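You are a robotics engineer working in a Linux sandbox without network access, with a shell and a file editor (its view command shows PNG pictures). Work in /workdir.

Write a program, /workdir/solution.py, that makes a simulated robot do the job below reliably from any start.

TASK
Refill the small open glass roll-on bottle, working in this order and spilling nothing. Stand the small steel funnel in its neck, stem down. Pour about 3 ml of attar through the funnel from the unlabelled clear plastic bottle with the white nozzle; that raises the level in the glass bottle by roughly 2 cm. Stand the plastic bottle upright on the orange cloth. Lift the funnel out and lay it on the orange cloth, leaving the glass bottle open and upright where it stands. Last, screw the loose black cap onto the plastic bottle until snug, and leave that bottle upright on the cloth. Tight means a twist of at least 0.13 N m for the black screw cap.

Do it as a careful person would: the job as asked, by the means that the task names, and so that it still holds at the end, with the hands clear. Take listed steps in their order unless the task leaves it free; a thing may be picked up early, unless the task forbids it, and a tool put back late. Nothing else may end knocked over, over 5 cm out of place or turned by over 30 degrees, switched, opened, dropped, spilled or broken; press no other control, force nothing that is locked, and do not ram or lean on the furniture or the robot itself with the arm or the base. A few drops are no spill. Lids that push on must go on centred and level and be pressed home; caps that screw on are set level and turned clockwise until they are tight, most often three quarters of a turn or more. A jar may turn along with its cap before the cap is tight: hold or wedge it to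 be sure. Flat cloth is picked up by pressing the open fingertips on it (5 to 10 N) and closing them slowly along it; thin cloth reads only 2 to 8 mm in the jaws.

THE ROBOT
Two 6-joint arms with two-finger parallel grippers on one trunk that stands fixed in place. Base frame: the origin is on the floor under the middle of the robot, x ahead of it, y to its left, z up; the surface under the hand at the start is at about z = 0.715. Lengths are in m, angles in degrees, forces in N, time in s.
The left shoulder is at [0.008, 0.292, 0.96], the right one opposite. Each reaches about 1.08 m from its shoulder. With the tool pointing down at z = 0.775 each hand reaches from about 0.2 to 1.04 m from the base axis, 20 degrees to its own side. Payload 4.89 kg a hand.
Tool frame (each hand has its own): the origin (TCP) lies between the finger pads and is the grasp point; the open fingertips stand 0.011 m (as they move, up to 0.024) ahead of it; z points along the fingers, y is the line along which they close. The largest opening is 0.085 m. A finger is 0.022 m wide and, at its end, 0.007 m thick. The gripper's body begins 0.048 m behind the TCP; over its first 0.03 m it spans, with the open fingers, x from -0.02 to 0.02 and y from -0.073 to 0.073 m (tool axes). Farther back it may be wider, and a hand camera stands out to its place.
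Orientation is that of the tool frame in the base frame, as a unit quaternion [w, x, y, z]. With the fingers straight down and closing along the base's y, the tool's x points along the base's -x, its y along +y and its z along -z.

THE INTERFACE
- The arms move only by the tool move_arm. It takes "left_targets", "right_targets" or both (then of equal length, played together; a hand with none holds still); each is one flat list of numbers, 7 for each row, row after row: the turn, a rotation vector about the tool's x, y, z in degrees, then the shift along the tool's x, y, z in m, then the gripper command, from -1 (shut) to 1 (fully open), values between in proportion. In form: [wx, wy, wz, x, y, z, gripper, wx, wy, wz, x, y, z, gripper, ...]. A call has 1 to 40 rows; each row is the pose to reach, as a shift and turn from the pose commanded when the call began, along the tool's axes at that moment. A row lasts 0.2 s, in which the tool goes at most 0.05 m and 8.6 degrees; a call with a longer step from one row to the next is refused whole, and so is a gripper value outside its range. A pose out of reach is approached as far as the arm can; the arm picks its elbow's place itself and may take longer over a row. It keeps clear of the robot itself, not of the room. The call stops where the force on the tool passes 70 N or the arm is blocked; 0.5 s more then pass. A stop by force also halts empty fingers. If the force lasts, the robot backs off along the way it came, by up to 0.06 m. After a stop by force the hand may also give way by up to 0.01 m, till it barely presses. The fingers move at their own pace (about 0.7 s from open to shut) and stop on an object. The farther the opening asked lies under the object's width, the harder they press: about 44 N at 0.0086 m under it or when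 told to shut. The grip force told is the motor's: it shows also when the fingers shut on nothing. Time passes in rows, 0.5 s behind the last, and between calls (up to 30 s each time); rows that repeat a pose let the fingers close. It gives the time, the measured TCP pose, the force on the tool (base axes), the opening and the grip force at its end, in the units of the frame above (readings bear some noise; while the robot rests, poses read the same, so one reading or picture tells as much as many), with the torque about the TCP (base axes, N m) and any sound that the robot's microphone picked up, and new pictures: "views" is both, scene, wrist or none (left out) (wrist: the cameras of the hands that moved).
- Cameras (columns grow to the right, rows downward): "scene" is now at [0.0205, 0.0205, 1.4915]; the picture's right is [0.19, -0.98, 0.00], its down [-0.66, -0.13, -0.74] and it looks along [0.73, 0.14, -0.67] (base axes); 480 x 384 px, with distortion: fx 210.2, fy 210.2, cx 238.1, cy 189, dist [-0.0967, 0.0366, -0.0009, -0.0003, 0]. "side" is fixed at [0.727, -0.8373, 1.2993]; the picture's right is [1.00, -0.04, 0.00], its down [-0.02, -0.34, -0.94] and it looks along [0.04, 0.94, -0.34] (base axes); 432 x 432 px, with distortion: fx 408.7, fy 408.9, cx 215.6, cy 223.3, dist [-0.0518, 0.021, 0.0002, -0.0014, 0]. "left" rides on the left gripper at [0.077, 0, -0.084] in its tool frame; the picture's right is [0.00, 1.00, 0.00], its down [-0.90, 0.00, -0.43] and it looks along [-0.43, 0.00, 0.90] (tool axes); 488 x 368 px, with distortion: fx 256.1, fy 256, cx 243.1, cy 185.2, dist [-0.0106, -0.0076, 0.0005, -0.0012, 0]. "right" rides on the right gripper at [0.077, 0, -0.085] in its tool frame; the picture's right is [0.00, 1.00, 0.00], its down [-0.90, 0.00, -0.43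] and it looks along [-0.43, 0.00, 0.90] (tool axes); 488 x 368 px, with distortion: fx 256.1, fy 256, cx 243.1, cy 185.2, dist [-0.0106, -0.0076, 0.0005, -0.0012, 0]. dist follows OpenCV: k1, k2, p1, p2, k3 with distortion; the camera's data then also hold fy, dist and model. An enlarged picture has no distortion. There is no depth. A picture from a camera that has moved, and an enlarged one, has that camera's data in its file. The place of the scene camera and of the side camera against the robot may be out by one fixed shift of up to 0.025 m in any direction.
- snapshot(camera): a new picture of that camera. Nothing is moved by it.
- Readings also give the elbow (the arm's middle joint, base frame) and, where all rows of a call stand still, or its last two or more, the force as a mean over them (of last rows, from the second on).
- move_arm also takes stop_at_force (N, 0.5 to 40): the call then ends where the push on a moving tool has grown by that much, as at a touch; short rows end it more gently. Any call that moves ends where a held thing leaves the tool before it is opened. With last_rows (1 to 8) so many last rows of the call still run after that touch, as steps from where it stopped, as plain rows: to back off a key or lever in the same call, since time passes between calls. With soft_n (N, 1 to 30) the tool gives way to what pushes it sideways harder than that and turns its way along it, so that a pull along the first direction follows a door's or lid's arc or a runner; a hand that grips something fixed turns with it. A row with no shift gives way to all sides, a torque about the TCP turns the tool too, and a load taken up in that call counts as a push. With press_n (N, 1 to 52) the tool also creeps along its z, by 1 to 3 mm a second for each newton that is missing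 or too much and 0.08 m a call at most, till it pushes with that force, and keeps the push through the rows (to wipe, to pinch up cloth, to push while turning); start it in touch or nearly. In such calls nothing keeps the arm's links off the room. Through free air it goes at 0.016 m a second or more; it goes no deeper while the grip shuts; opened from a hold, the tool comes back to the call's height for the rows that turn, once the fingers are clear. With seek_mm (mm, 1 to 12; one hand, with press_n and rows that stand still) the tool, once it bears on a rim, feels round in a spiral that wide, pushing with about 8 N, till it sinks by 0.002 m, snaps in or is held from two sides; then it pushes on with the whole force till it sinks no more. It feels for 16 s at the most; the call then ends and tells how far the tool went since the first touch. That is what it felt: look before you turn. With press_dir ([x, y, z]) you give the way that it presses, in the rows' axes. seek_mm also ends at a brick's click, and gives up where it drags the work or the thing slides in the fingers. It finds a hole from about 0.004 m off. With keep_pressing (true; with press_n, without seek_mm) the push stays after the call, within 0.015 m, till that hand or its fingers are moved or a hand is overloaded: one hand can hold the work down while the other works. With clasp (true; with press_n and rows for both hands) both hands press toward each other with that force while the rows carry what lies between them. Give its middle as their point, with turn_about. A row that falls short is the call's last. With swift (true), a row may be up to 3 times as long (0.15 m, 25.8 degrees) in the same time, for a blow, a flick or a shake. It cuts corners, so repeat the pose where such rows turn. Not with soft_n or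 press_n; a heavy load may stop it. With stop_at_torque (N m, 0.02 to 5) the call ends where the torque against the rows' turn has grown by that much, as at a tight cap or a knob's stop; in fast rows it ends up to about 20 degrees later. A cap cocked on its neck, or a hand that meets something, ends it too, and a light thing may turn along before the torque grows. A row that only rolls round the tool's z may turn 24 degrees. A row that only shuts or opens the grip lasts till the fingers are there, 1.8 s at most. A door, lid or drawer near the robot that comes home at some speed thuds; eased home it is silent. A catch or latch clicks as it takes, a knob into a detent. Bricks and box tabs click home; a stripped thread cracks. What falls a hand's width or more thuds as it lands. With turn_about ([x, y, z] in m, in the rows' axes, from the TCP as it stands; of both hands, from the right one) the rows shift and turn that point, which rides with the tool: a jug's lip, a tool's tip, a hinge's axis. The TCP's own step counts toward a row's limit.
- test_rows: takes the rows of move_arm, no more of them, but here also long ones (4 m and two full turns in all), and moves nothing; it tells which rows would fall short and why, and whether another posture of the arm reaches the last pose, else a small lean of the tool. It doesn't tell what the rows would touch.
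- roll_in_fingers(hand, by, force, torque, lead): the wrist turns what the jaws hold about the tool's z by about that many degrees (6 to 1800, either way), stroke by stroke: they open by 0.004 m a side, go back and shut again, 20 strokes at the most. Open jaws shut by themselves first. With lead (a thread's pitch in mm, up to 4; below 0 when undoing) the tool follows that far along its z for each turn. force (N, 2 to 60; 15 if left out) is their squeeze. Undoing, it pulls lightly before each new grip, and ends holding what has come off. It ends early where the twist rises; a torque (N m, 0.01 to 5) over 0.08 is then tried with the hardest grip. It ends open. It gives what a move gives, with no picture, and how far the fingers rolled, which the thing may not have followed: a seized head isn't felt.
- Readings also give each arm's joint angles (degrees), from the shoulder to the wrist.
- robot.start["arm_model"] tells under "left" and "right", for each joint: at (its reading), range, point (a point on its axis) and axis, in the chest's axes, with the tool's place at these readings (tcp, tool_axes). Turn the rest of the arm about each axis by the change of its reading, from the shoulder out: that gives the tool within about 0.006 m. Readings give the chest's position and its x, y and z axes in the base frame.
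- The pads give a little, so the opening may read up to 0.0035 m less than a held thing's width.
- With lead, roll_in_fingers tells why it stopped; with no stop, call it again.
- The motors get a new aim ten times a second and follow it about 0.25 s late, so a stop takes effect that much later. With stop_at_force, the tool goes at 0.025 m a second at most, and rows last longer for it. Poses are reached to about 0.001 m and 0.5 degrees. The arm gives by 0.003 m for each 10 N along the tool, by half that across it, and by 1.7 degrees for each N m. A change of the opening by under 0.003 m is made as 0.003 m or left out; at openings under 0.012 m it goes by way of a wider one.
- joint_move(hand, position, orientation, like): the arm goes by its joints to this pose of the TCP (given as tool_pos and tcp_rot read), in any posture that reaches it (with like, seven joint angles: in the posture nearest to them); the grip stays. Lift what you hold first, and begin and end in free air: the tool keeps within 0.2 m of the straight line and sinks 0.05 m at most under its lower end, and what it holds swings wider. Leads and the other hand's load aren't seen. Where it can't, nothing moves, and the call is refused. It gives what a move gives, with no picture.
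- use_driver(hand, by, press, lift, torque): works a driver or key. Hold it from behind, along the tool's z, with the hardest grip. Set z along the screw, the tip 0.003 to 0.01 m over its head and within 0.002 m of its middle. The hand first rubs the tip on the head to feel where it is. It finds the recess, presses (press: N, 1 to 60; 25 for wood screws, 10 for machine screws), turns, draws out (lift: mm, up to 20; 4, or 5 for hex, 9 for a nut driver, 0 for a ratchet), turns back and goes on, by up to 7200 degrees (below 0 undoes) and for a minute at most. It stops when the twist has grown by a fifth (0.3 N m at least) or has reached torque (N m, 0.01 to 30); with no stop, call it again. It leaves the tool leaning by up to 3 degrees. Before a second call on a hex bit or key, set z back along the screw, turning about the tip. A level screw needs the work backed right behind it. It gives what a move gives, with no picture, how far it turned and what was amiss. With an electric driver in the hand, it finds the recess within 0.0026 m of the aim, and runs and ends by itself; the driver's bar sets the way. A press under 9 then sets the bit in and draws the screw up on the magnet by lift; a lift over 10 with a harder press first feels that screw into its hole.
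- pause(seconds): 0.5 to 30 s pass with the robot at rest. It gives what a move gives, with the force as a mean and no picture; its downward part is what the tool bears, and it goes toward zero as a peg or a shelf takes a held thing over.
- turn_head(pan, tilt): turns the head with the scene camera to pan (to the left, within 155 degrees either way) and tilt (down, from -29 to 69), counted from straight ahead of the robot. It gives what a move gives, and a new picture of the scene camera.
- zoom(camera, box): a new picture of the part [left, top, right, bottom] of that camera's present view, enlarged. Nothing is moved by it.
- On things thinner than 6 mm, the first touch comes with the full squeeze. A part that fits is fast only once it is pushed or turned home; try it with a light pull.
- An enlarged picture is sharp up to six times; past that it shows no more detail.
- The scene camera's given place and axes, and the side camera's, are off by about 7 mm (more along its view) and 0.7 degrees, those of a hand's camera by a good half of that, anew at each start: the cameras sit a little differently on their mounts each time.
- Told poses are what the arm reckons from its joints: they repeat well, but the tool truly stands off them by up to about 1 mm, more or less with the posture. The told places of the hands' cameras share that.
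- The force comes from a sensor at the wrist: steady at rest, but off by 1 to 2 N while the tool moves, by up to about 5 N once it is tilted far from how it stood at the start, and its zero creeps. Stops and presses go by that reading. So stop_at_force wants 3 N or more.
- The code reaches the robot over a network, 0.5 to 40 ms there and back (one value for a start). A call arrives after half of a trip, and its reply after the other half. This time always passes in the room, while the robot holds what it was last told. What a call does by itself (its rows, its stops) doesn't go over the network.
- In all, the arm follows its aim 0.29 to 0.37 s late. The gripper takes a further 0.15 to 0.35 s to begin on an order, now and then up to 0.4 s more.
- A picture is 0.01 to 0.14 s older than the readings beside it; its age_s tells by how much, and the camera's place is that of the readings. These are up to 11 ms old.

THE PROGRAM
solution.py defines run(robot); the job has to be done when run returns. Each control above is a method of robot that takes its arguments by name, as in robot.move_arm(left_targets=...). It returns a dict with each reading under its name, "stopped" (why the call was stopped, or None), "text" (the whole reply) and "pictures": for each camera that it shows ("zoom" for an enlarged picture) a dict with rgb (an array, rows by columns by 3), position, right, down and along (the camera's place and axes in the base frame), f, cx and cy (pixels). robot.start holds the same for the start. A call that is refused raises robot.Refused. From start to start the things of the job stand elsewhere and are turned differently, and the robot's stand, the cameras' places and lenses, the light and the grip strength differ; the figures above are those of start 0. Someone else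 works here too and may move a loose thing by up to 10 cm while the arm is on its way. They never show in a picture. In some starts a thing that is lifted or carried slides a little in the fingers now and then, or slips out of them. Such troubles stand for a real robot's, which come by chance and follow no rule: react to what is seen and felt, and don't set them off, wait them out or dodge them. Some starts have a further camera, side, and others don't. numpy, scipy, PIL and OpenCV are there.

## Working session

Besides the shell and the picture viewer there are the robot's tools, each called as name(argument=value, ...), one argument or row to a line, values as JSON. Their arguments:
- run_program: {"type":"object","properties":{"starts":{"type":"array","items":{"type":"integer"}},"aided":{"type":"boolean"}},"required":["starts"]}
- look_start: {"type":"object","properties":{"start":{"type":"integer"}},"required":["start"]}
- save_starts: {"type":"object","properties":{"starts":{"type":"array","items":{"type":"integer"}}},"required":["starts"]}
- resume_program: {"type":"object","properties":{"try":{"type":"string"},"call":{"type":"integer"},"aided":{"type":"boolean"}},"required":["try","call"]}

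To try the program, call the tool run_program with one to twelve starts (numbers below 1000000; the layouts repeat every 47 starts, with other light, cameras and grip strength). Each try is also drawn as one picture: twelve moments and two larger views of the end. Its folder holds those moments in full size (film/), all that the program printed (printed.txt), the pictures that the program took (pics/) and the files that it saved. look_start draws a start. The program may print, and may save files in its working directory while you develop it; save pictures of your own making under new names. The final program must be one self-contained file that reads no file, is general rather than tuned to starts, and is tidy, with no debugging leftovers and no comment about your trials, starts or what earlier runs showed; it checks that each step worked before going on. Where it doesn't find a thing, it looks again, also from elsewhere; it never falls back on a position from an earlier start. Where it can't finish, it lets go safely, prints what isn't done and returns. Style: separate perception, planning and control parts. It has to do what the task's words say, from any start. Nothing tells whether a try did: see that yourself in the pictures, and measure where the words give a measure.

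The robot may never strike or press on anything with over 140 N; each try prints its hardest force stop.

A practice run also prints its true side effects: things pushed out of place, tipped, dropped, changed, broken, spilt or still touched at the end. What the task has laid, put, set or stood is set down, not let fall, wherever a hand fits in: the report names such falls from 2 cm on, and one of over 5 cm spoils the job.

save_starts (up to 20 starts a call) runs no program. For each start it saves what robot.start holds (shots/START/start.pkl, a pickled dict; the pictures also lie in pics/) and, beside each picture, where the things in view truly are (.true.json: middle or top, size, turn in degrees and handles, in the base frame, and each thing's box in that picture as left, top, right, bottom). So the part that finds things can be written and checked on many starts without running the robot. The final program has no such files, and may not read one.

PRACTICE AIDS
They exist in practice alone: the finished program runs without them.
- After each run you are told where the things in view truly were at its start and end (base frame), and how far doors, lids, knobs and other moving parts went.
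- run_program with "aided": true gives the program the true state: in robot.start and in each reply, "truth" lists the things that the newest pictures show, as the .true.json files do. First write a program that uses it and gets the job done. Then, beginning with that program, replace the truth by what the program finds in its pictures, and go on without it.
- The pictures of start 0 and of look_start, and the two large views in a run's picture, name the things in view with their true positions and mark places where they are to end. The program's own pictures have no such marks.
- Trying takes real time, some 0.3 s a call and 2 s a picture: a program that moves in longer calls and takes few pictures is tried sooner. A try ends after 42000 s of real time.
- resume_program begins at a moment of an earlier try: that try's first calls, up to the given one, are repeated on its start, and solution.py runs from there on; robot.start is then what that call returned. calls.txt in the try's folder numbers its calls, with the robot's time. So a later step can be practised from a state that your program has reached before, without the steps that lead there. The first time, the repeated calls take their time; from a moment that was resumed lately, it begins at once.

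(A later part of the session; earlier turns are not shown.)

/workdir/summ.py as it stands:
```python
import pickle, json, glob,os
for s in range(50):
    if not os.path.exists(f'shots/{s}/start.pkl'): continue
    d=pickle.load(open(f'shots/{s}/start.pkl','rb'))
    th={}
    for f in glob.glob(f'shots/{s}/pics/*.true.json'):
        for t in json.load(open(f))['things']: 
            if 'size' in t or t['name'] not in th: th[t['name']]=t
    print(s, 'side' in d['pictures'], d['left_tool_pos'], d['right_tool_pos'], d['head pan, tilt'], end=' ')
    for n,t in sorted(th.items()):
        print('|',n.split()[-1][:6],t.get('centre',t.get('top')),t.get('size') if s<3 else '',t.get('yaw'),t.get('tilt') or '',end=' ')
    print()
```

View /workdir/v/m.png

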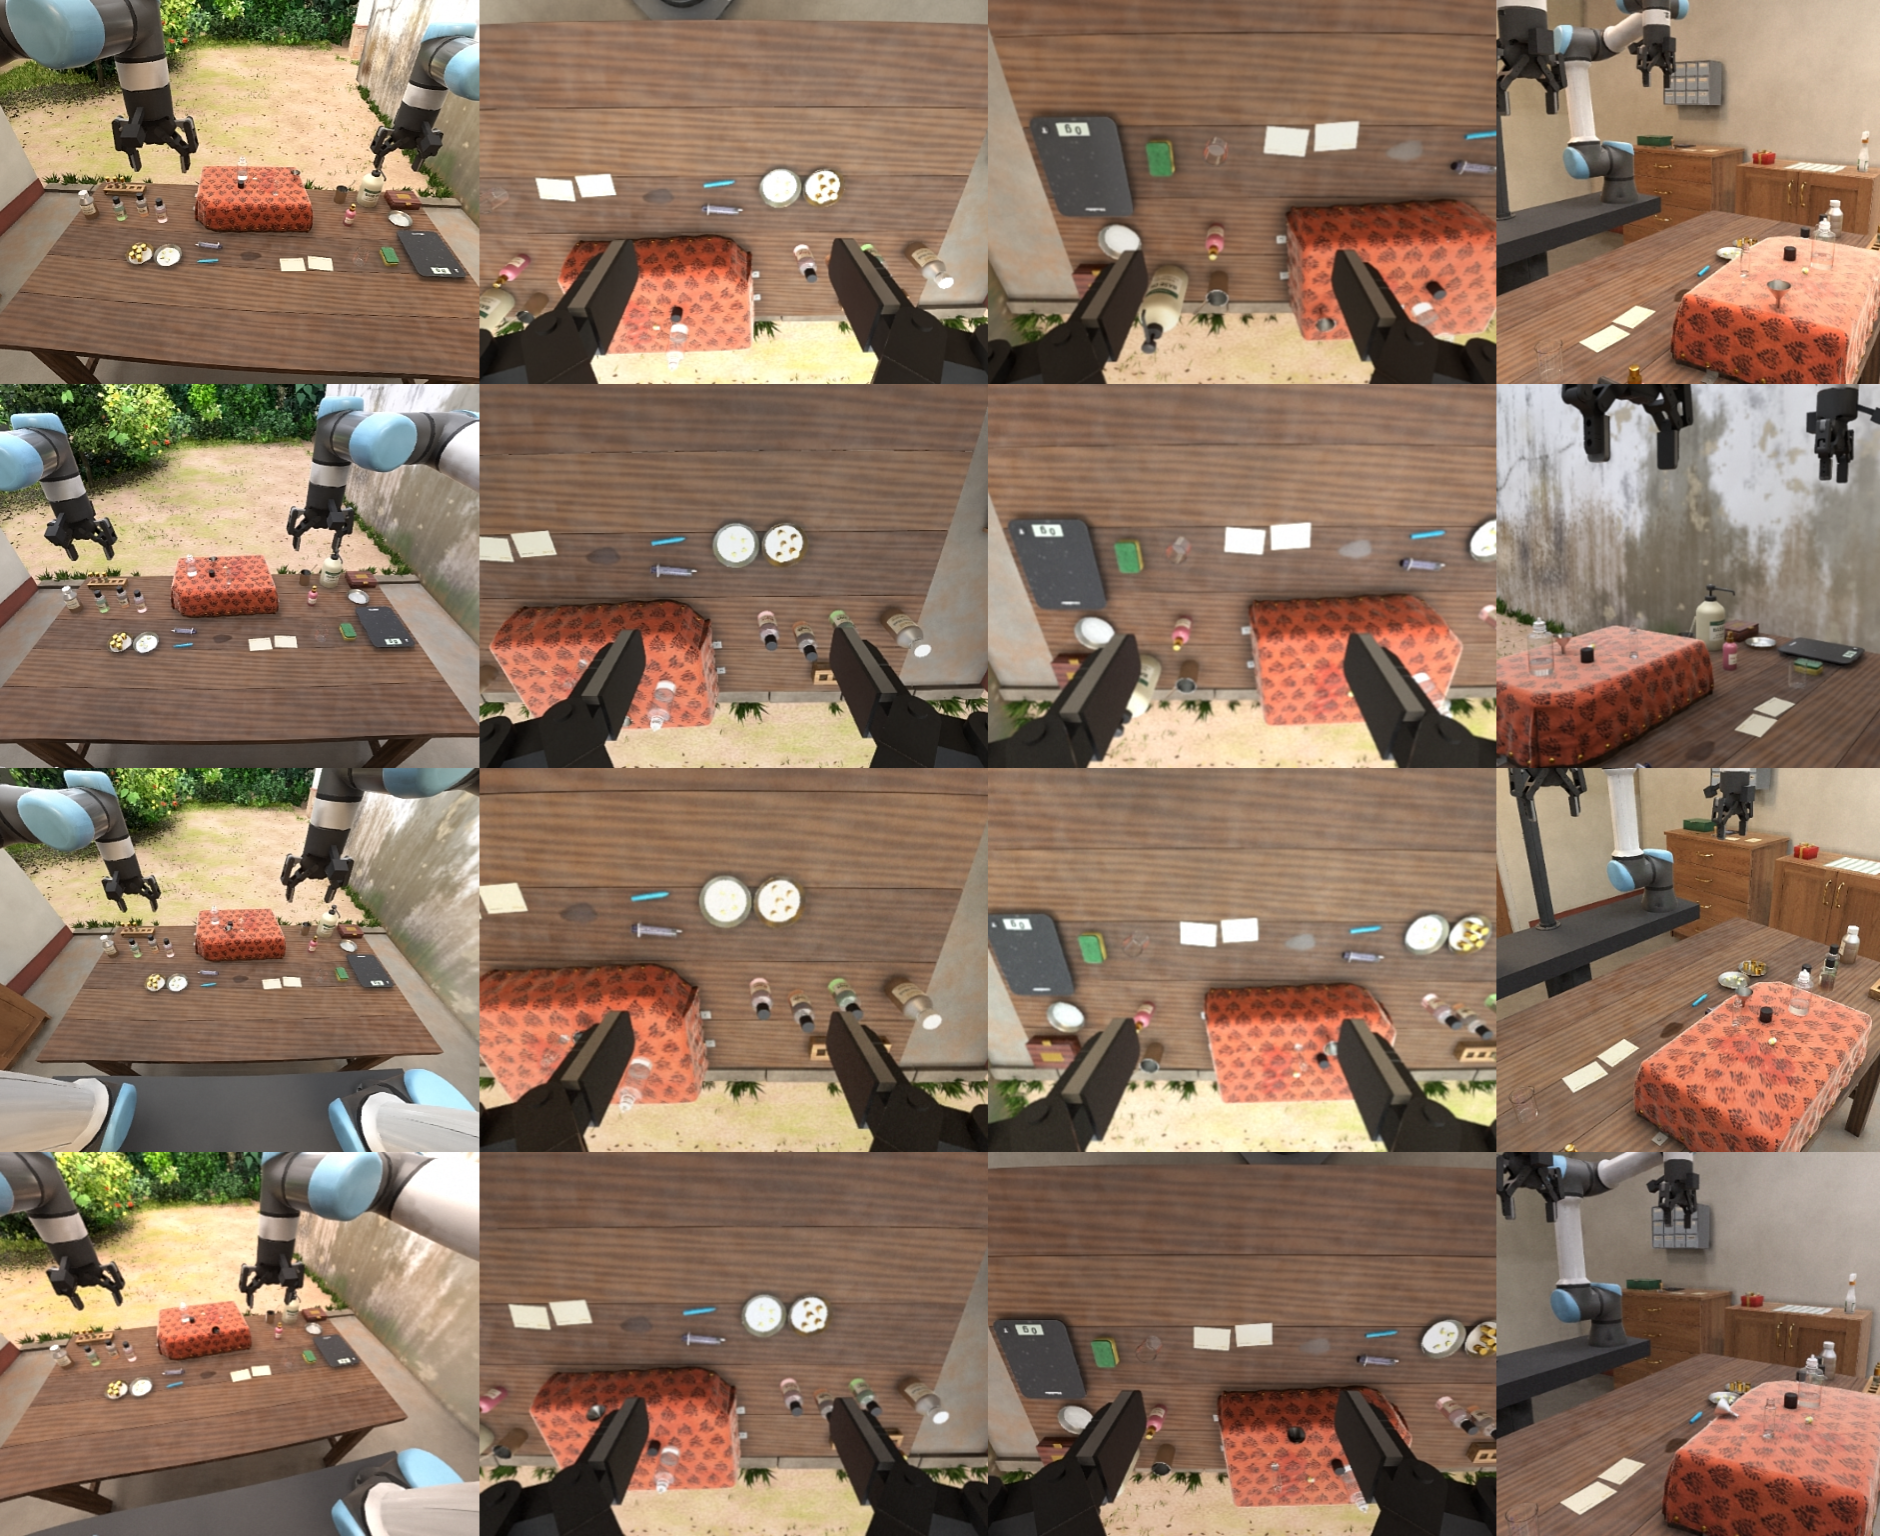

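```bash
cd /workdir; ls runs runs/*/ runs/*/pics; python3 -c "
import cv2
a=cv2.imread('runs/004_start18/pics/000_side.png'); cv2.imwrite('v/m.png',cv2.resize(a,None,fx=2,fy=2,interpolation=cv2.INTER_CUBIC))"; cat shots/2/pics/000_left.true.json; echo; cat shots/14/pics/000_left.true.json
```

```text
runs:
004_start18

runs/004_start18/:
pics

runs/004_start18/pics:
000_left.json
000_left.png
000_right.json
000_right.png
000_scene.json
000_scene.png
000_side.json
000_side.png
{"time_s": 0.0, "things": [{"name": "small steel funnel", "centre": [1.028, -0.051, 0.865], "size": [0.041, 0.039, 0.04], "yaw": 47.0, "tilt": 0, "foot_top_z": [0.845, 0.885], "box": [120, 325, 138, 346]}, {"name": "roll-on bottle", "centre": [0.852, 0.024, 0.878], "size": [0.018, 0.018, 0.066], "yaw": 179.0, "tilt": 0, "foot_top_z": [0.845, 0.911], "box": [142, 269, 160, 299]}, {"name": "cloth-covered stand", "centre": [0.921, -0.037, 0.78], "size": [0.522, 0.316, 0.13], "yaw": -90.0, "tilt": 0, "foot_top_z": [0.715, 0.845], "box": [20, 205, 246, 333]}, {"name": "plain plastic bottle", "centre": [0.869, 0.087, 0.891], "size": [0.046, 0.046, 0.092], "yaw": -7.0, "tilt": 0, "foot_top_z": [0.845, 0.937], "box": [166, 270, 196, 315]}, {"name": "orange cloth", "top": [0.925, -0.045, 0.845], "size": [0.32, 0.2], "yaw": -90.0}, {"name": "white nozzle", "centre": [0.869, 0.087, 0.937], "size": [0.02, 0.02, 0.022], "yaw": -7.0, "tilt": 0, "foot_top_z": [0.926, 0.948], "box": [170, 307, 182, 321]}]}
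{"time_s": 0.0, "things": [{"name": "small steel funnel", "centre": [0.778, 0.013, 0.865], "size": [0.041, 0.039, 0.04], "yaw": 123.0, "tilt": 0, "foot_top_z": [0.845, 0.885], "box": [90, 251, 102, 264]}, {"name": "roll-on bottle", "centre": [0.809, -0.052, 0.878], "size": [0.018, 0.018, 0.066], "yaw": 100.0, "tilt": 0, "foot_top_z": [0.845, 0.911], "box": [58, 255, 87, 287]}, {"name": "cloth-covered stand", "centre": [0.871, -0.037, 0.78], "size": [0.522, 0.316, 0.13], "yaw": -90.0, "tilt": 0, "foot_top_z": [0.715, 0.845], "box": [-10, 187, 226, 323]}, {"name": "plain plastic bottle", "centre": [0.877, 0.086, 0.891], "size": [0.046, 0.046, 0.092], "yaw": -149.0, "tilt": 0, "foot_top_z": [0.845, 0.937], "box": [132, 276, 166, 325]}, {"name": "orange cloth", "top": [0.875, -0.045, 0.845], "size": [0.32, 0.2], "yaw": -90.0}, {"name": "black screw cap", "centre": [0.77, 0.33, 0.808], "size": [0.026, 0.026, 0.026], "yaw": -87.0, "tilt": 0, "foot_top_z": [0.795, 0.821], "box": [265, 224, 279, 242]}, {"name": "gold cap", "centre": [0.55, 0.352, 0.73], "size": [0.018, 0.018, 0.022], "yaw": -90.0, "tilt": 0, "foot_top_z": [0.719, 0.741], "box": [280, 111, 291, 123]}, {"name": "roller plug", "centre": [0.555, 0.25, 0.725], "size": [0.012, 0.012, 0.016], "yaw": 107.0, "tilt": 80, "foot_top_z": [0.716, 0.734], "box": [230, 114, 236, 123]}, {"name": "roller plug", "centre": [0.564, 0.272, 0.725], "size": [0.012, 0.012, 0.016], "yaw": 40.0, "tilt": 80, "foot_top_z": [0.716, 0.734], "box": [241, 120, 249, 126]}, {"name": "roller plug", "centre": [0.587, 0.273, 0.725], "size": [0.012, 0.012, 0.016], "yaw": 81.0, "tilt": 80, "foot_top_z": [0.716, 0.734], "box": [242, 131, 249, 139]}, {"name": "gold cap", "centre": [0.575, 0.36, 0.73], "size": [0.018, 0.018, 0.022], "yaw": -90.0, "tilt":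 0, "foot_top_z": [0.719, 0.741], "box": [284, 124, 294, 135]}, {"name": "roller plug", "centre": [0.596, 0.249, 0.725], "size": [0.012, 0.012, 0.016], "yaw": 14.0, "tilt": 80, "foot_top_z": [0.716, 0.734], "box": [230, 135, 237, 143]}, {"name": "gold cap", "centre": [0.6, 0.352, 0.73], "size": [0.018, 0.018, 0.022], "yaw": -90.0, "tilt": 0, "foot_top_z": [0.719, 0.741], "box": [279, 135, 289, 147]}, {"name": "gold cap", "centre": [0.56, 0.381, 0.73], "size": [0.018, 0.018, 0.022], "yaw": -90.0, "tilt": 0, "foot_top_z": [0.719, 0.741], "box": [295, 116, 305, 128]}, {"name": "steel plug dish", "centre": [0.575, 0.255, 0.723], "size": [0.1, 0.1, 0.016], "yaw": -90.0, "tilt": 0, "foot_top_z": [0.715, 0.731], "box": [211, 103, 261, 153]}, {"name": "gold cap", "centre": [0.59, 0.381, 0.73], "size": [0.018, 0.018, 0.022], "yaw": -90.0, "tilt": 0, "foot_top_z": [0.719, 0.741], "box": [293, 131, 304, 143]}]}
```

View /workdir/v/m.png

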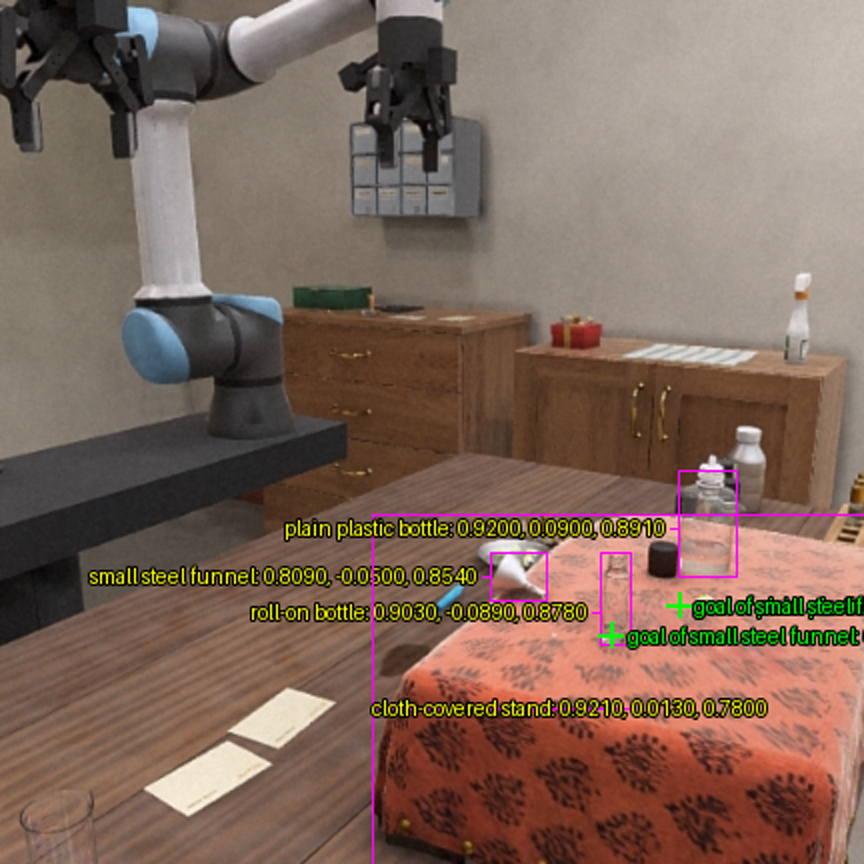

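```bash
cd /workdir; mkdir -p parts
cat > parts/kin.py <<'E'
import math
import numpy as np
import cv2
from scipy.spatial.transform import Rotation

UP = np.array([0.0, 0.0, 1.0])


def unit(v):
    v = np.asarray(v, float)
    return v / np.linalg.norm(v)


def turn(axis, degrees):
    return Rotation.from_rotvec(unit(axis) * math.radians(degrees)).as_matrix()


def heading(degrees):
    return np.array([math.cos(math.radians(degrees)), math.sin(math.radians(degrees)), 0.0])


def wrap(degrees):
    return (degrees + 180.0) % 360.0 - 180.0


class Pose:
    def __init__(self, p, R):
        self.p, self.R = np.array(p, float), np.array(R, float)

    def __mul__(self, other):
        return Pose(self.p + self.R @ other.p, self.R @ other.R)

    def inv(self):
        return Pose(-self.R.T @ self.p, self.R.T)

    def at(self, points):
        return np.asarray(points, float) @ self.R.T + self.p

    def local(self, points):
        return (np.asarray(points, float) - self.p) @ self.R

    def shifted(self, v):
        return Pose(self.p + v, self.R)

    def turned(self, R, about):
        return Pose(about + R @ (self.p - about), R @ self.R)

    def angle_to(self, other):
        return math.degrees(np.linalg.norm(Rotation.from_matrix(self.R.T @ other.R).as_rotvec()))

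    def blend(self, other, t):
        w = Rotation.from_matrix(self.R.T @ other.R).as_rotvec()
        return Pose(self.p + t * (other.p - self.p), self.R @ Rotation.from_rotvec(t * w).as_matrix())


def tool_axes(azimuth, pitch, roll=0.0):
    """Fingers pitched up from straight down toward azimuth; roll 0 has the camera underneath, 180 on top."""
    down = np.diag([-1.0, 1.0, -1.0])
    return turn(UP, azimuth) @ turn([0, 1, 0], -pitch) @ down @ turn(UP, roll)


class Arm:
    """Closed-form kinematics. The left arm is the mirror image of the right one."""

    def __init__(self, start, hand):
        model = start["arm_model"][hand]
        pts, axes = np.array(model["point"]), np.array(model["axis"])
        self.mirror = np.diag([1.0, -1.0 if hand == "left" else 1.0, 1.0])
        self.base = pts[0] + start["chest position"]
        n = unit(axes[1])
        flat = lambda v: np.linalg.norm(v - n * (v @ n))
        self.upper, self.fore = flat(pts[3] - pts[1]), flat(pts[4] - pts[3])
        self.offset = abs((pts[5] - pts[0]) @ n)
        self.link = abs((pts[6] - pts[5]) @ unit(axes[5]))
        self.tool = abs((np.array(model["tcp"]) - pts[5]) @ unit(axes[6]))
        self.range = np.delete(np.array(model["range"]), 2, 0)

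    def solve(self, pose, flipped):
        """Joint angles, the arm's joint points and the spare reach; None if out of reach."""
        M = self.mirror
        z, x = M @ pose.R[:, 2], M @ pose.R[:, 0]
        w = M @ (pose.p - self.base) - self.tool * z
        r = math.hypot(w[0], w[1])
        if r <= self.offset:
            return None
        q1 = math.atan2(w[1], w[0]) - math.asin(self.offset / r)
        d, n = np.array([math.cos(q1), math.sin(q1), 0]), np.array([-math.sin(q1), math.cos(q1), 0])
        a = np.cross(z, n)
        s = np.linalg.norm(a)
        if s < 1e-3:
            return None
        a *= (-1 if flipped else 1) / s
        q6 = math.atan2(-s if flipped else s, z @ n)
        w1 = w - self.link * a
        h, v = w1 @ d, w1[2]
        span = math.hypot(h, v)
        spare = self.upper + self.fore - span
        c = (span ** 2 - self.upper ** 2 - self.fore ** 2) / (2 * self.upper * self.fore)
        if abs(c) > 1:
            return None
        q4 = math.acos(c)
        q2 = math.atan2(h, v) - math.atan2(self.fore * math.sin(q4), self.upper + self.fore * c)
        q5 = q2 + q4 + math.pi / 2 - math.atan2(a @ d, a[2])
        q7 = math.atan2(np.cross(-a, x) @ z, -a @ x)
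        q = np.degrees([q1, q2, q4, q5, q6, q7])
        q[3] = (q[3] - self.range[3].mean() + 180) % 360 - 180 + self.range[3].mean()
        elbow = self.upper * (math.sin(q2) * d + math.cos(q2) * UP)
        points = np.array([elbow, w1 - self.offset * n, w1, w]) @ M + self.base
        return q, points, spare
E
cat > t.py <<'E'
import pickle,sys
exec(open('parts/kin.py').read())
def pose_of(d,h):
    q=d[h+'_tcp_rot']; return Pose(d[h+'_tool_pos'],Rotation.from_quat([q[1],q[2],q[3],q[0]]).as_matrix())
def fk(d,h,q):
    m=d['arm_model'][h]; P=Pose(m['tcp'],np.array(m['tool_axes']).T)
    q=np.insert(q,2,0)
    for i in range(6,-1,-1):
        if i==2: continue
        P=P.turned(turn(m['axis'][i],q[i]-m['at'][i]),np.array(m['point'][i]))
    return P.shifted(d['chest position'])
for s in (0,5,24):
    d=pickle.load(open(f'shots/{s}/start.pkl','rb'))
    for h in ('left','right'):
        A=Arm(d,h); print(A.upper,A.fore,A.offset,A.link,A.tool, A.solve(pose_of(d,h),False)[0].round(1), d[h+'_joint angles'])
        for fl in (False,True):
            P=Pose([0.9,0.02,0.9],tool_axes(10,70,140)); r=A.solve(P,fl)
            Q=fk(d,h,r[0]); print('   ',r[0].round(1),round(r[2],3),(Q.p-P.p).round(4),round(Q.angle_to(P),2))
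E
python3 t.py
```

```text
0.425008380218838 0.3920525397673561 0.13401207537779164 0.10005370656376811 0.24204204713215183 [22.4  0.4 79.5 79.9 90.  22.3] [22.4, 0.4, 0.0, 79.6, 79.9, 90.0, 22.3]
    [  25.3   66.9   60.1  192.9  122.9 -126.4] 0.11 [-0.0001 -0.0001 -0.    ] 0.01
    [  25.3   68.6   27.4  -18.1 -122.9   53.6] 0.023 [-0.     -0.0001  0.    ] 0.0
0.4250197041253509 0.39199250401908525 0.13403005863354997 0.09993721498259929 0.2420601406351895 [ 4.4 -5.3 95.  89.7 90.   4.4] [4.5, -5.3, 0.0, 95.0, 89.7, 90.0, 4.5]
    [ 22.5  65.1  64.6 199.2 101.7 144.3] 0.126 [ 0.     -0.0001  0.    ] 0.0
    [  22.5   61.8   40.7   -8.  -101.7  -35.7] 0.051 [-0.      0.     -0.0001] 0.0
0.42501953473566334 0.39192735257910405 0.1339954396625592 0.10000902459069556 0.2419858579007074 [-8.1 -5.9 88.5 82.6 90.  -8.1] [-8.1, -5.9, 0.0, 88.5, 82.7, 90.0, -8.1]
    [  25.3   66.9   60.1  192.9  122.9 -126.4] 0.11 [ 0.     -0.0001 -0.0001] 0.01
    [  25.3   68.6   27.4  -18.1 -122.9   53.6] 0.023 [ 0.     -0.0001 -0.0001] 0.01
0.4250374110172159 0.392035536581099 0.13402117252647502 0.0999872465342208 0.24202705579729564 [10.6  1.4 79.5 80.9 90.  10.6] [10.6, 1.5, 0.0, 79.4, 80.9, 90.0, 10.6]
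    [ 22.5  65.1  64.6 199.2 101.8 144.3] 0.126 [-0.     -0.0002 -0.    ] 0.01
    [  22.5   61.8   40.7   -8.  -101.8  -35.7] 0.051 [-0.     -0.0001 -0.    ] 0.01
0.42502500755477085 0.3920243424732162 0.1339913106066406 0.09998005792533322 0.2420414871323898 [-1.1 -1.4 82.6 81.2 90.  -1.1] [-1.1, -1.4, 0.0, 82.6, 81.1, 90.0, -1.1]
    [  25.3   66.8   60.1  192.9  122.9 -126.4] 0.11 [0. 0. 0.] 0.01
    [  25.3   68.6   27.5  -18.  -122.9   53.6] 0.023 [0.     0.0001 0.0001] 0.0
0.42502693030111666 0.39204594115571484 0.1339481268626524 0.0999684804277668 0.24198465516030696 [-50.1 -19.1  99.7  80.6  90.  -50.1] [-50.1, -19.1, 0.0, 99.7, 80.6, 90.0, -50.1]
    [ 22.5  65.1  64.5 199.2 101.8 144.3] 0.126 [-0.      0.     -0.0001] 0.0
    [  22.5   61.8   40.7   -8.  -101.8  -35.7] 0.051 [0. 0. 0.] 0.01
```

```bash
cd /workdir; cat > parts/dev.py <<'E'

import pickle, time
def pose_of(r, h):
    q = r[h + '_tcp_rot']
    return Pose(r[h + '_tool_pos'], Rotation.from_quat([q[1], q[2], q[3], q[0]]).as_matrix())

class Dev:
    def __init__(self, robot):
        self.robot = robot; self.r = robot.start
        self.grip = {h: 1.0 for h in ('left', 'right')}
        self.cmd = {h: pose_of(self.r, h) for h in self.grip}
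        self.log = []
    def truth(self, name, r=None):
        for t in (r or self.robot.start).get('truth', []):
            if t['name'] == name: return t
    def path(self, h, poses, grip=None, **kw):
        if grip is not None: self.grip[h] = grip
        while poses:
            part, poses = poses[:40], poses[40:]
            c = self.cmd[h].inv(); rows = []
            for P in part:
                D = c * P
                rows += list(np.degrees(Rotation.from_matrix(D.R).as_rotvec())) + list(D.p) + [self.grip[h]]
            self.r = self.robot.move_arm(**{h + '_targets': [float(x) for x in rows]}, **kw)
            self.cmd[h] = part[-1]
            if self.r['stopped']:
                print('STOP', self.r['stopped']); self.cmd[h] = pose_of(self.r, h); break
        return self.r
    def go(self, h, P, grip=None, step=0.03, deg=7, hold=1, **kw):
        c = self.cmd[h]
        n = max(1, int(math.ceil(max(np.linalg.norm(P.p - c.p) / step, c.angle_to(P) / deg))))
        r = self.path(h, [c.blend(P, (i + 1) / n) for i in range(n)] + [P] * hold, grip, **kw)
        M = pose_of(r, h)
        print('go', h, 't', r['time'], 'err', ((M.p - P.p) * 1000).round(1), round(M.angle_to(P), 2), 'F', r[h + '_wrist_force'], 'open', r[h + '_opening'], r[h + '_grip_force'], r[h + '_joint angles'])
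        return r
    def jump(self, h, P, q):
        qq = Rotation.from_matrix(P.R).as_quat()
        self.r = self.robot.joint_move(hand=h, position=[float(x) for x in P.p], orientation=[float(x) for x in (qq[3], qq[0], qq[1], qq[2])], like=[float(x) for x in np.insert(q, 2, 0)])
        self.cmd[h] = P
        M = pose_of(self.r, h)
        print('jump', h, 't', self.r['time'], 'err', ((M.p - P.p) * 1000).round(1), round(M.angle_to(P), 2), self.r[h + '_joint angles'], self.r['stopped'])
    def snap(self, cam):
        r = self.robot.snapshot(camera=cam); self.last = r
        return r['pictures'][cam]
    def zoom_at(self, cam, pic, point, factor):
        v = np.asarray(point) - pic['position']
        u = np.array([v @ pic['right'], v @ pic['down']]) / (v @ pic['along']) * pic['f'] + [pic['cx'], pic['cy']]
        H, W = pic['rgb'].shape[:2]; w, h = W / factor, H / factor
        l = min(max(u[0] - w / 2, 0), W - w); t = min(max(u[1] - h / 2, 0), H - h)
        r = self.robot.zoom(camera=cam, box=[int(l), int(t), int(l + w), int(t + h)]); self.last = r
        return r['pictures']['zoom']
E
cat > e1.py <<'E'
def run(robot):
    d = Dev(robot); A = {h: Arm(robot.start, h) for h in ('left', 'right')}
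    print(robot.start['truth'])
    cl = np.array(d.truth('orange cloth')['top']); g = np.array(d.truth('roll-on bottle')['centre']); f = np.array(d.truth('small steel funnel')['centre']); b = np.array(d.truth('plain plastic bottle')['centre'])
    sc = robot.start['pictures']['scene']
    z = d.zoom_at('scene', sc, cl, 4); print({k: (v if k != 'rgb' else v.shape) for k, v in z.items()}); print(d.last['text'])
    P = Pose([cl[0] - 0.2, cl[1] - 0.05, 1.08], tool_axes(15, 20, 0))
    d.go('right', P, grip=1)
    p = d.snap('right'); print(d.last['text']); print(d.last['truth'])
    d.zoom_at('right', p, cl, 2)
    d.zoom_at('right', p, g, 6)
    d.zoom_at('right', p, f, 6)
    P = Pose([cl[0] - 0.22, cl[1] - 0.12, 0.96], tool_axes(20, 45, 0))
    d.go('right', P)
    p = d.snap('right')
    d.zoom_at('right', p, cl, 2)
    d.zoom_at('right', p, g, 5)
    d.zoom_at('right', p, f, 6)
    d.zoom_at('right', p, b, 3); print(d.last['truth'])
    hp = d.cmd['right'].p
    d.zoom_at('scene', sc, hp, 4)
    sd = robot.start['pictures']['side']
    d.zoom_at('side', sd, hp - [0.08, 0.03, 0], 3)
    P = Pose([cl[0] - 0.2, cl[1] + 0.2, 1.1], tool_axes(-20, 80, 180))
    r = A['left'].solve(P, True); print(r)
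    d.jump('left', P, r[0])
    p = d.snap('left')
    d.zoom_at('left', p, g, 5)
    d.zoom_at('left', p, b, 3)
    d.snap('side'); d.snap('scene')
E
cat parts/kin.py parts/dev.py e1.py > solution.py
```

```text
(no output)
```

run_program(
  starts=[3],
  aided=true,
)

```text
start 3: the program ran to its end; ended at 10 s after 20 calls; force stops 0; side effects: none; picture: runs/005_start3/film.png
truly, at the start (base frame, m): small steel funnel middle [0.848, -0.087, 0.865], turned -16.0 degrees; roll-on bottle middle [0.901, -0.127, 0.878], turned 39.0 degrees; cloth-covered stand middle [0.921, -0.037, 0.78], turned -90.0 degrees; plain plastic bottle middle [0.969, 0.043, 0.891], turned -104.0 degrees; orange cloth top [0.925, -0.045, 0.845], turned -90.0 degrees
truly, at the end (base frame, m): small steel funnel middle [0.848, -0.087, 0.865], turned -16.0 degrees; roll-on bottle middle [0.901, -0.127, 0.878], turned 39.0 degrees; cloth-covered stand middle [0.921, -0.037, 0.78], turned -90.0 degrees; plain plastic bottle middle [0.969, 0.043, 0.891], turned -104.0 degrees; orange cloth top [0.925, -0.045, 0.845], turned -90.0 degrees; tester card middle [0.62, -0.19, 0.715], turned -86.0 degrees; black screw cap middle [0.893, 0.006, 0.858], turned -90.0 degrees; tester card middle [0.63, -0.29, 0.715], turned -95.0 degrees; roller plug middle [0.945, -0.051, 0.851], turned 136.0 degrees; white nozzle middle [0.969, 0.043, 0.937], turned -104.0 degrees; atomiser button middle [0.84, -0.44, 0.813], slid to -0.0 (shut 0.0, open 0.006); small glass beaker middle [0.64, -0.43, 0.744], turned -90.0 degrees; black screw cap middle [0.82, 0.33, 0.808], turned -87.0 degrees; syringe plunger middle [0.684, 0.103, 0.724], slid to -0.0 (shut 0.0, open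 0.058); syringe middle [0.686, 0.122, 0.724], turned -96.0 degrees; rose water atomiser middle [0.84, -0.44, 0.758], turned -90.0 degrees
truly, parts that move: syringe plunger slides from 0 (shut) to 58 (open) mm: -0 at the start, -0 to -0 on the way, -0 at the end; atomiser button slides from 0 (shut) to 6 (open) mm: -0 at the start, -0 to -0 on the way, -0 at the end
oot_top_z': [0.845, 0.911]}, {'name': 'cloth-covered stand', 'centre': [0.921, -0.037, 0.78], 'size': [0.522, 0.316, 0.13], 'yaw': -90.0, 'tilt': 0, 'foot_top_z': [0.715, 0.845]}, {'name': 'plain plastic bottle', 'centre': [0.969, 0.043, 0.891], 'size': [0.046, 0.046, 0.092], 'yaw': -104.0, 'tilt': 0, 'foot_top_z': [0.845, 0.937]}, {'name': 'orange cloth', 'top': [0.925, -0.045, 0.845], 'size': [0.32, 0.2], 'yaw': -90.0}, {'name': 'tester card', 'centre': [0.62, -0.19, 0.715], 'size': [0.085, 0.055, 0.001], 'yaw': -86.0, 'tilt': 0, 'foot_top_z': [0.715, 0.716]}, {'name': 'black screw cap', 'centre': [0.893, 0.006, 0.858], 'size': [0.026, 0.026, 0.026], 'yaw': -90.0, 'tilt': 0, 'foot_top_z': [0.845, 0.871]}, {'name': 'tester card', 'centre': [0.63, -0.29, 0.715], 'size': [0.085, 0.055, 0.001], 'yaw': -95.0, 'tilt': 0, 'foot_top_z': [0.715, 0.716]}, {'name': 'roller plug', 'centre': [0.945, -0.051, 0.851], 'size': [0.012, 0.012, 0.016], 'yaw': 136.0, 'tilt': 80, 'foot_top_z': [0.842, 0.86]}, {'name': 'white nozzle', 'centre': [0.969, 0.043, 0.937], 'size': [0.02, 0.02, 0.022], 'yaw': -104.0, 'tilt': 0, 'foot_top_z': [0.926, 0.948]}, {'name': 'atomiser button', 'centre': [0.84, -0.44, 0.813], 'handles': [[0.84, -0.44, 0.819]], 'moves': 'slides', 'axis': [0.0, 0.0, -1.0], 'now': -0.0, 'shut_open': [0.0, 0.006]}, {'name': 'small glass beaker', 'centre': [0.64, -0.43, 0.744], 'size': [0.044, 0.044, 0.059], 'yaw':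 -90.0, 'tilt': 0, 'foot_top_z': [0.715, 0.774]}, {'name': 'syringe plunger', 'centre': [0.684, 0.103, 0.724], 'handles': [[0.68, 0.066, 0.724]], 'moves': 'slides', 'axis': [-0.1, -0.99, 0.01], 'now': -0.0, 'shut_open': [0.0, 0.058]}, {'name': 'syringe', 'centre': [0.686, 0.122, 0.724], 'size': [0.018, 0.029, 0.086], 'yaw': -96.0, 'tilt': 90, 'foot_top_z': [0.714, 0.733]}, {'name': 'rose water atomiser', 'centre': [0.84, -0.44, 0.758], 'size': [0.038, 0.038, 0.086], 'yaw': -90.0, 'tilt': 0, 'foot_top_z': [0.715, 0.801]}, {'name': 'felt pen', 'centre': [0.614, 0.111, 0.719], 'size': [0.009, 0.008, 0.078], 'yaw': 8.0, 'tilt': 90, 'foot_top_z': [0.714, 0.725]}]
(array([  6.28790841,  14.58504519,  94.9563042 ,   9.25415723,
       -76.5002008 ,  -2.42615324]), array([[0.16628366, 0.40817786, 1.37152511],
       [0.53345802, 0.36771986, 1.24041481],
       [0.51878555, 0.23456062, 1.24041481],
       [0.50103532, 0.23651648, 1.14202546]]), np.float64(0.2642748278315281))
jump left t 9.3 err [-0.4 -0.  -0.5] 0.17 [6.3, 14.5, 0.0, 95.1, 9.5, -76.6, -2.3] None
```

```bash
cd /workdir; R=runs/005_start3; ls $R $R/pics; cut -c1-260 $R/printed.txt | grep -v "^\(left\|right\|chest\|head\)" | head -40; cat $R/calls.txt | cut -c1-150; cat > sheet.py <<'E'
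import sys,cv2,glob,numpy as np,os
def sheet(files,cols=4,W=470,out='v/m.png'):
    ims=[]
    for f in files:
        a=cv2.imread(f); H=int(W*0.755); s=min(W/a.shape[1],H/a.shape[0]); a=cv2.resize(a,(int(a.shape[1]*s),int(a.shape[0]*s)),interpolation=cv2.INTER_AREA if s<1 else cv2.INTER_CUBIC)
        o=np.zeros((H,W,3),np.uint8); o[:a.shape[0],:a.shape[1]]=a
        cv2.putText(o,os.path.basename(f)[:-4],(3,14),0,0.5,(0,255,255),1); ims.append(o)
    while len(ims)%cols: ims.append(np.zeros_like(ims[0]))
    cv2.imwrite(out,np.vstack([np.hstack(ims[i:i+cols]) for i in range(0,len(ims),cols)]))
if __name__=='__main__':
    sheet(sys.argv[3:],int(sys.argv[1]),int(sys.argv[2]))
E
python3 sheet.py 4 480 $(ls $R/pics/*.png | grep -v /000_)
```

```text
runs/005_start3:
calls.txt
film
film.png
pics
printed.txt
solution.py

runs/005_start3/pics:
000_left.json
000_left.png
000_right.json
000_right.png
000_scene.json
000_scene.png
000_side.json
000_side.png
001_zoom.json
001_zoom.png
003_right.json
003_right.png
004_zoom.json
004_zoom.png
005_zoom.json
005_zoom.png
006_zoom.json
006_zoom.png
008_right.json
008_right.png
009_zoom.json
009_zoom.png
011_zoom.json
011_zoom.png
012_zoom.json
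012_zoom.png
013_zoom.json
013_zoom.png
014_zoom.json
014_zoom.png
015_zoom.json
015_zoom.png
017_left.json
017_left.png
018_zoom.json
018_zoom.png
019_zoom.json
019_zoom.png
020_side.json
020_side.png
021_scene.json
021_scene.png
[{'name': 'small steel funnel', 'centre': [0.848, -0.087, 0.865], 'size': [0.041, 0.039, 0.04], 'yaw': -16.0, 'tilt': 0, 'foot_top_z': [0.845, 0.885]}, {'name': 'roll-on bottle', 'centre': [0.901, -0.127, 0.878], 'size': [0.018, 0.018, 0.066], 'yaw': 39.0, 'ti
{'position': array([ 0.0254, -0.0057,  1.497 ]), 'right': array([-0.0511, -0.9987,  0.    ]), 'down': array([-0.6276,  0.0321, -0.7779]), 'along': array([ 0.7769, -0.0397, -0.6284]), 'f': 982.6, 'cx': 248.4, 'cy': 248.1, 'age_s': 0.041, 'rgb': (384, 480, 3)}
3.96 times; it has an f, cx and cy of its own
go right t 2.9 err [ 0.2  0.2 -0.5] 0.16 F [-1.0, -0.3, 0.2] open 0.0853 0.0 [15.7, 23.3, 0.0, 78.1, 121.3, 90.3, 0.7]
taken
[{'name': 'small steel funnel', 'centre': [0.848, -0.087, 0.865], 'size': [0.041, 0.039, 0.04], 'yaw': -16.0, 'tilt': 0, 'foot_top_z': [0.845, 0.885]}, {'name': 'roll-on bottle', 'centre': [0.901, -0.127, 0.878], 'size': [0.018, 0.018, 0.066], 'yaw': 39.0, 'ti
go right t 4.9 err [0.3 0.3 0.1] 0.32 F [-2.0, -0.1, 1.3] open 0.0853 0.1 [7.2, 23.4, 0.0, 113.9, 181.3, 81.0, -9.4]
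[{'name': 'small steel funnel', 'centre': [0.848, -0.087, 0.865], 'size': [0.041, 0.039, 0.04], 'yaw': -16.0, 'tilt': 0, 'foot_top_z': [0.845, 0.885]}, {'name': 'roll-on bottle', 'centre': [0.901, -0.127, 0.878], 'size': [0.018, 0.018, 0.066], 'yaw': 39.0, 'ti
(array([  6.28790841,  14.58504519,  94.9563042 ,   9.25415723,
       -76.5002008 ,  -2.42615324]), array([[0.16628366, 0.40817786, 1.37152511],
       [0.53345802, 0.36771986, 1.24041481],
       [0.51878555, 0.23456062, 1.24041481],
       [0.50103532, 0.23651648, 1.14202546]]), np.float64(0.2642748278315281))
jump left t 9.3 err [-0.4 -0.  -0.5] 0.17 [6.3, 14.5, 0.0, 95.1, 9.5, -76.6, -2.3] None
1 0.0 s zoom
2 2.9 s move_arm
3 3.0 s snapshot
4 3.0 s zoom
5 3.0 s zoom
6 3.1 s zoom
7 4.9 s move_arm
8 5.0 s snapshot
9 5.0 s zoom
10 5.0 s zoom
11 5.1 s zoom
12 5.1 s zoom
13 5.2 s zoom
14 5.2 s zoom
15 9.3 s joint_move
16 9.3 s snapshot
17 9.4 s zoom
18 9.4 s zoom
19 9.5 s snapshot
20 9.5 s snapshot
```

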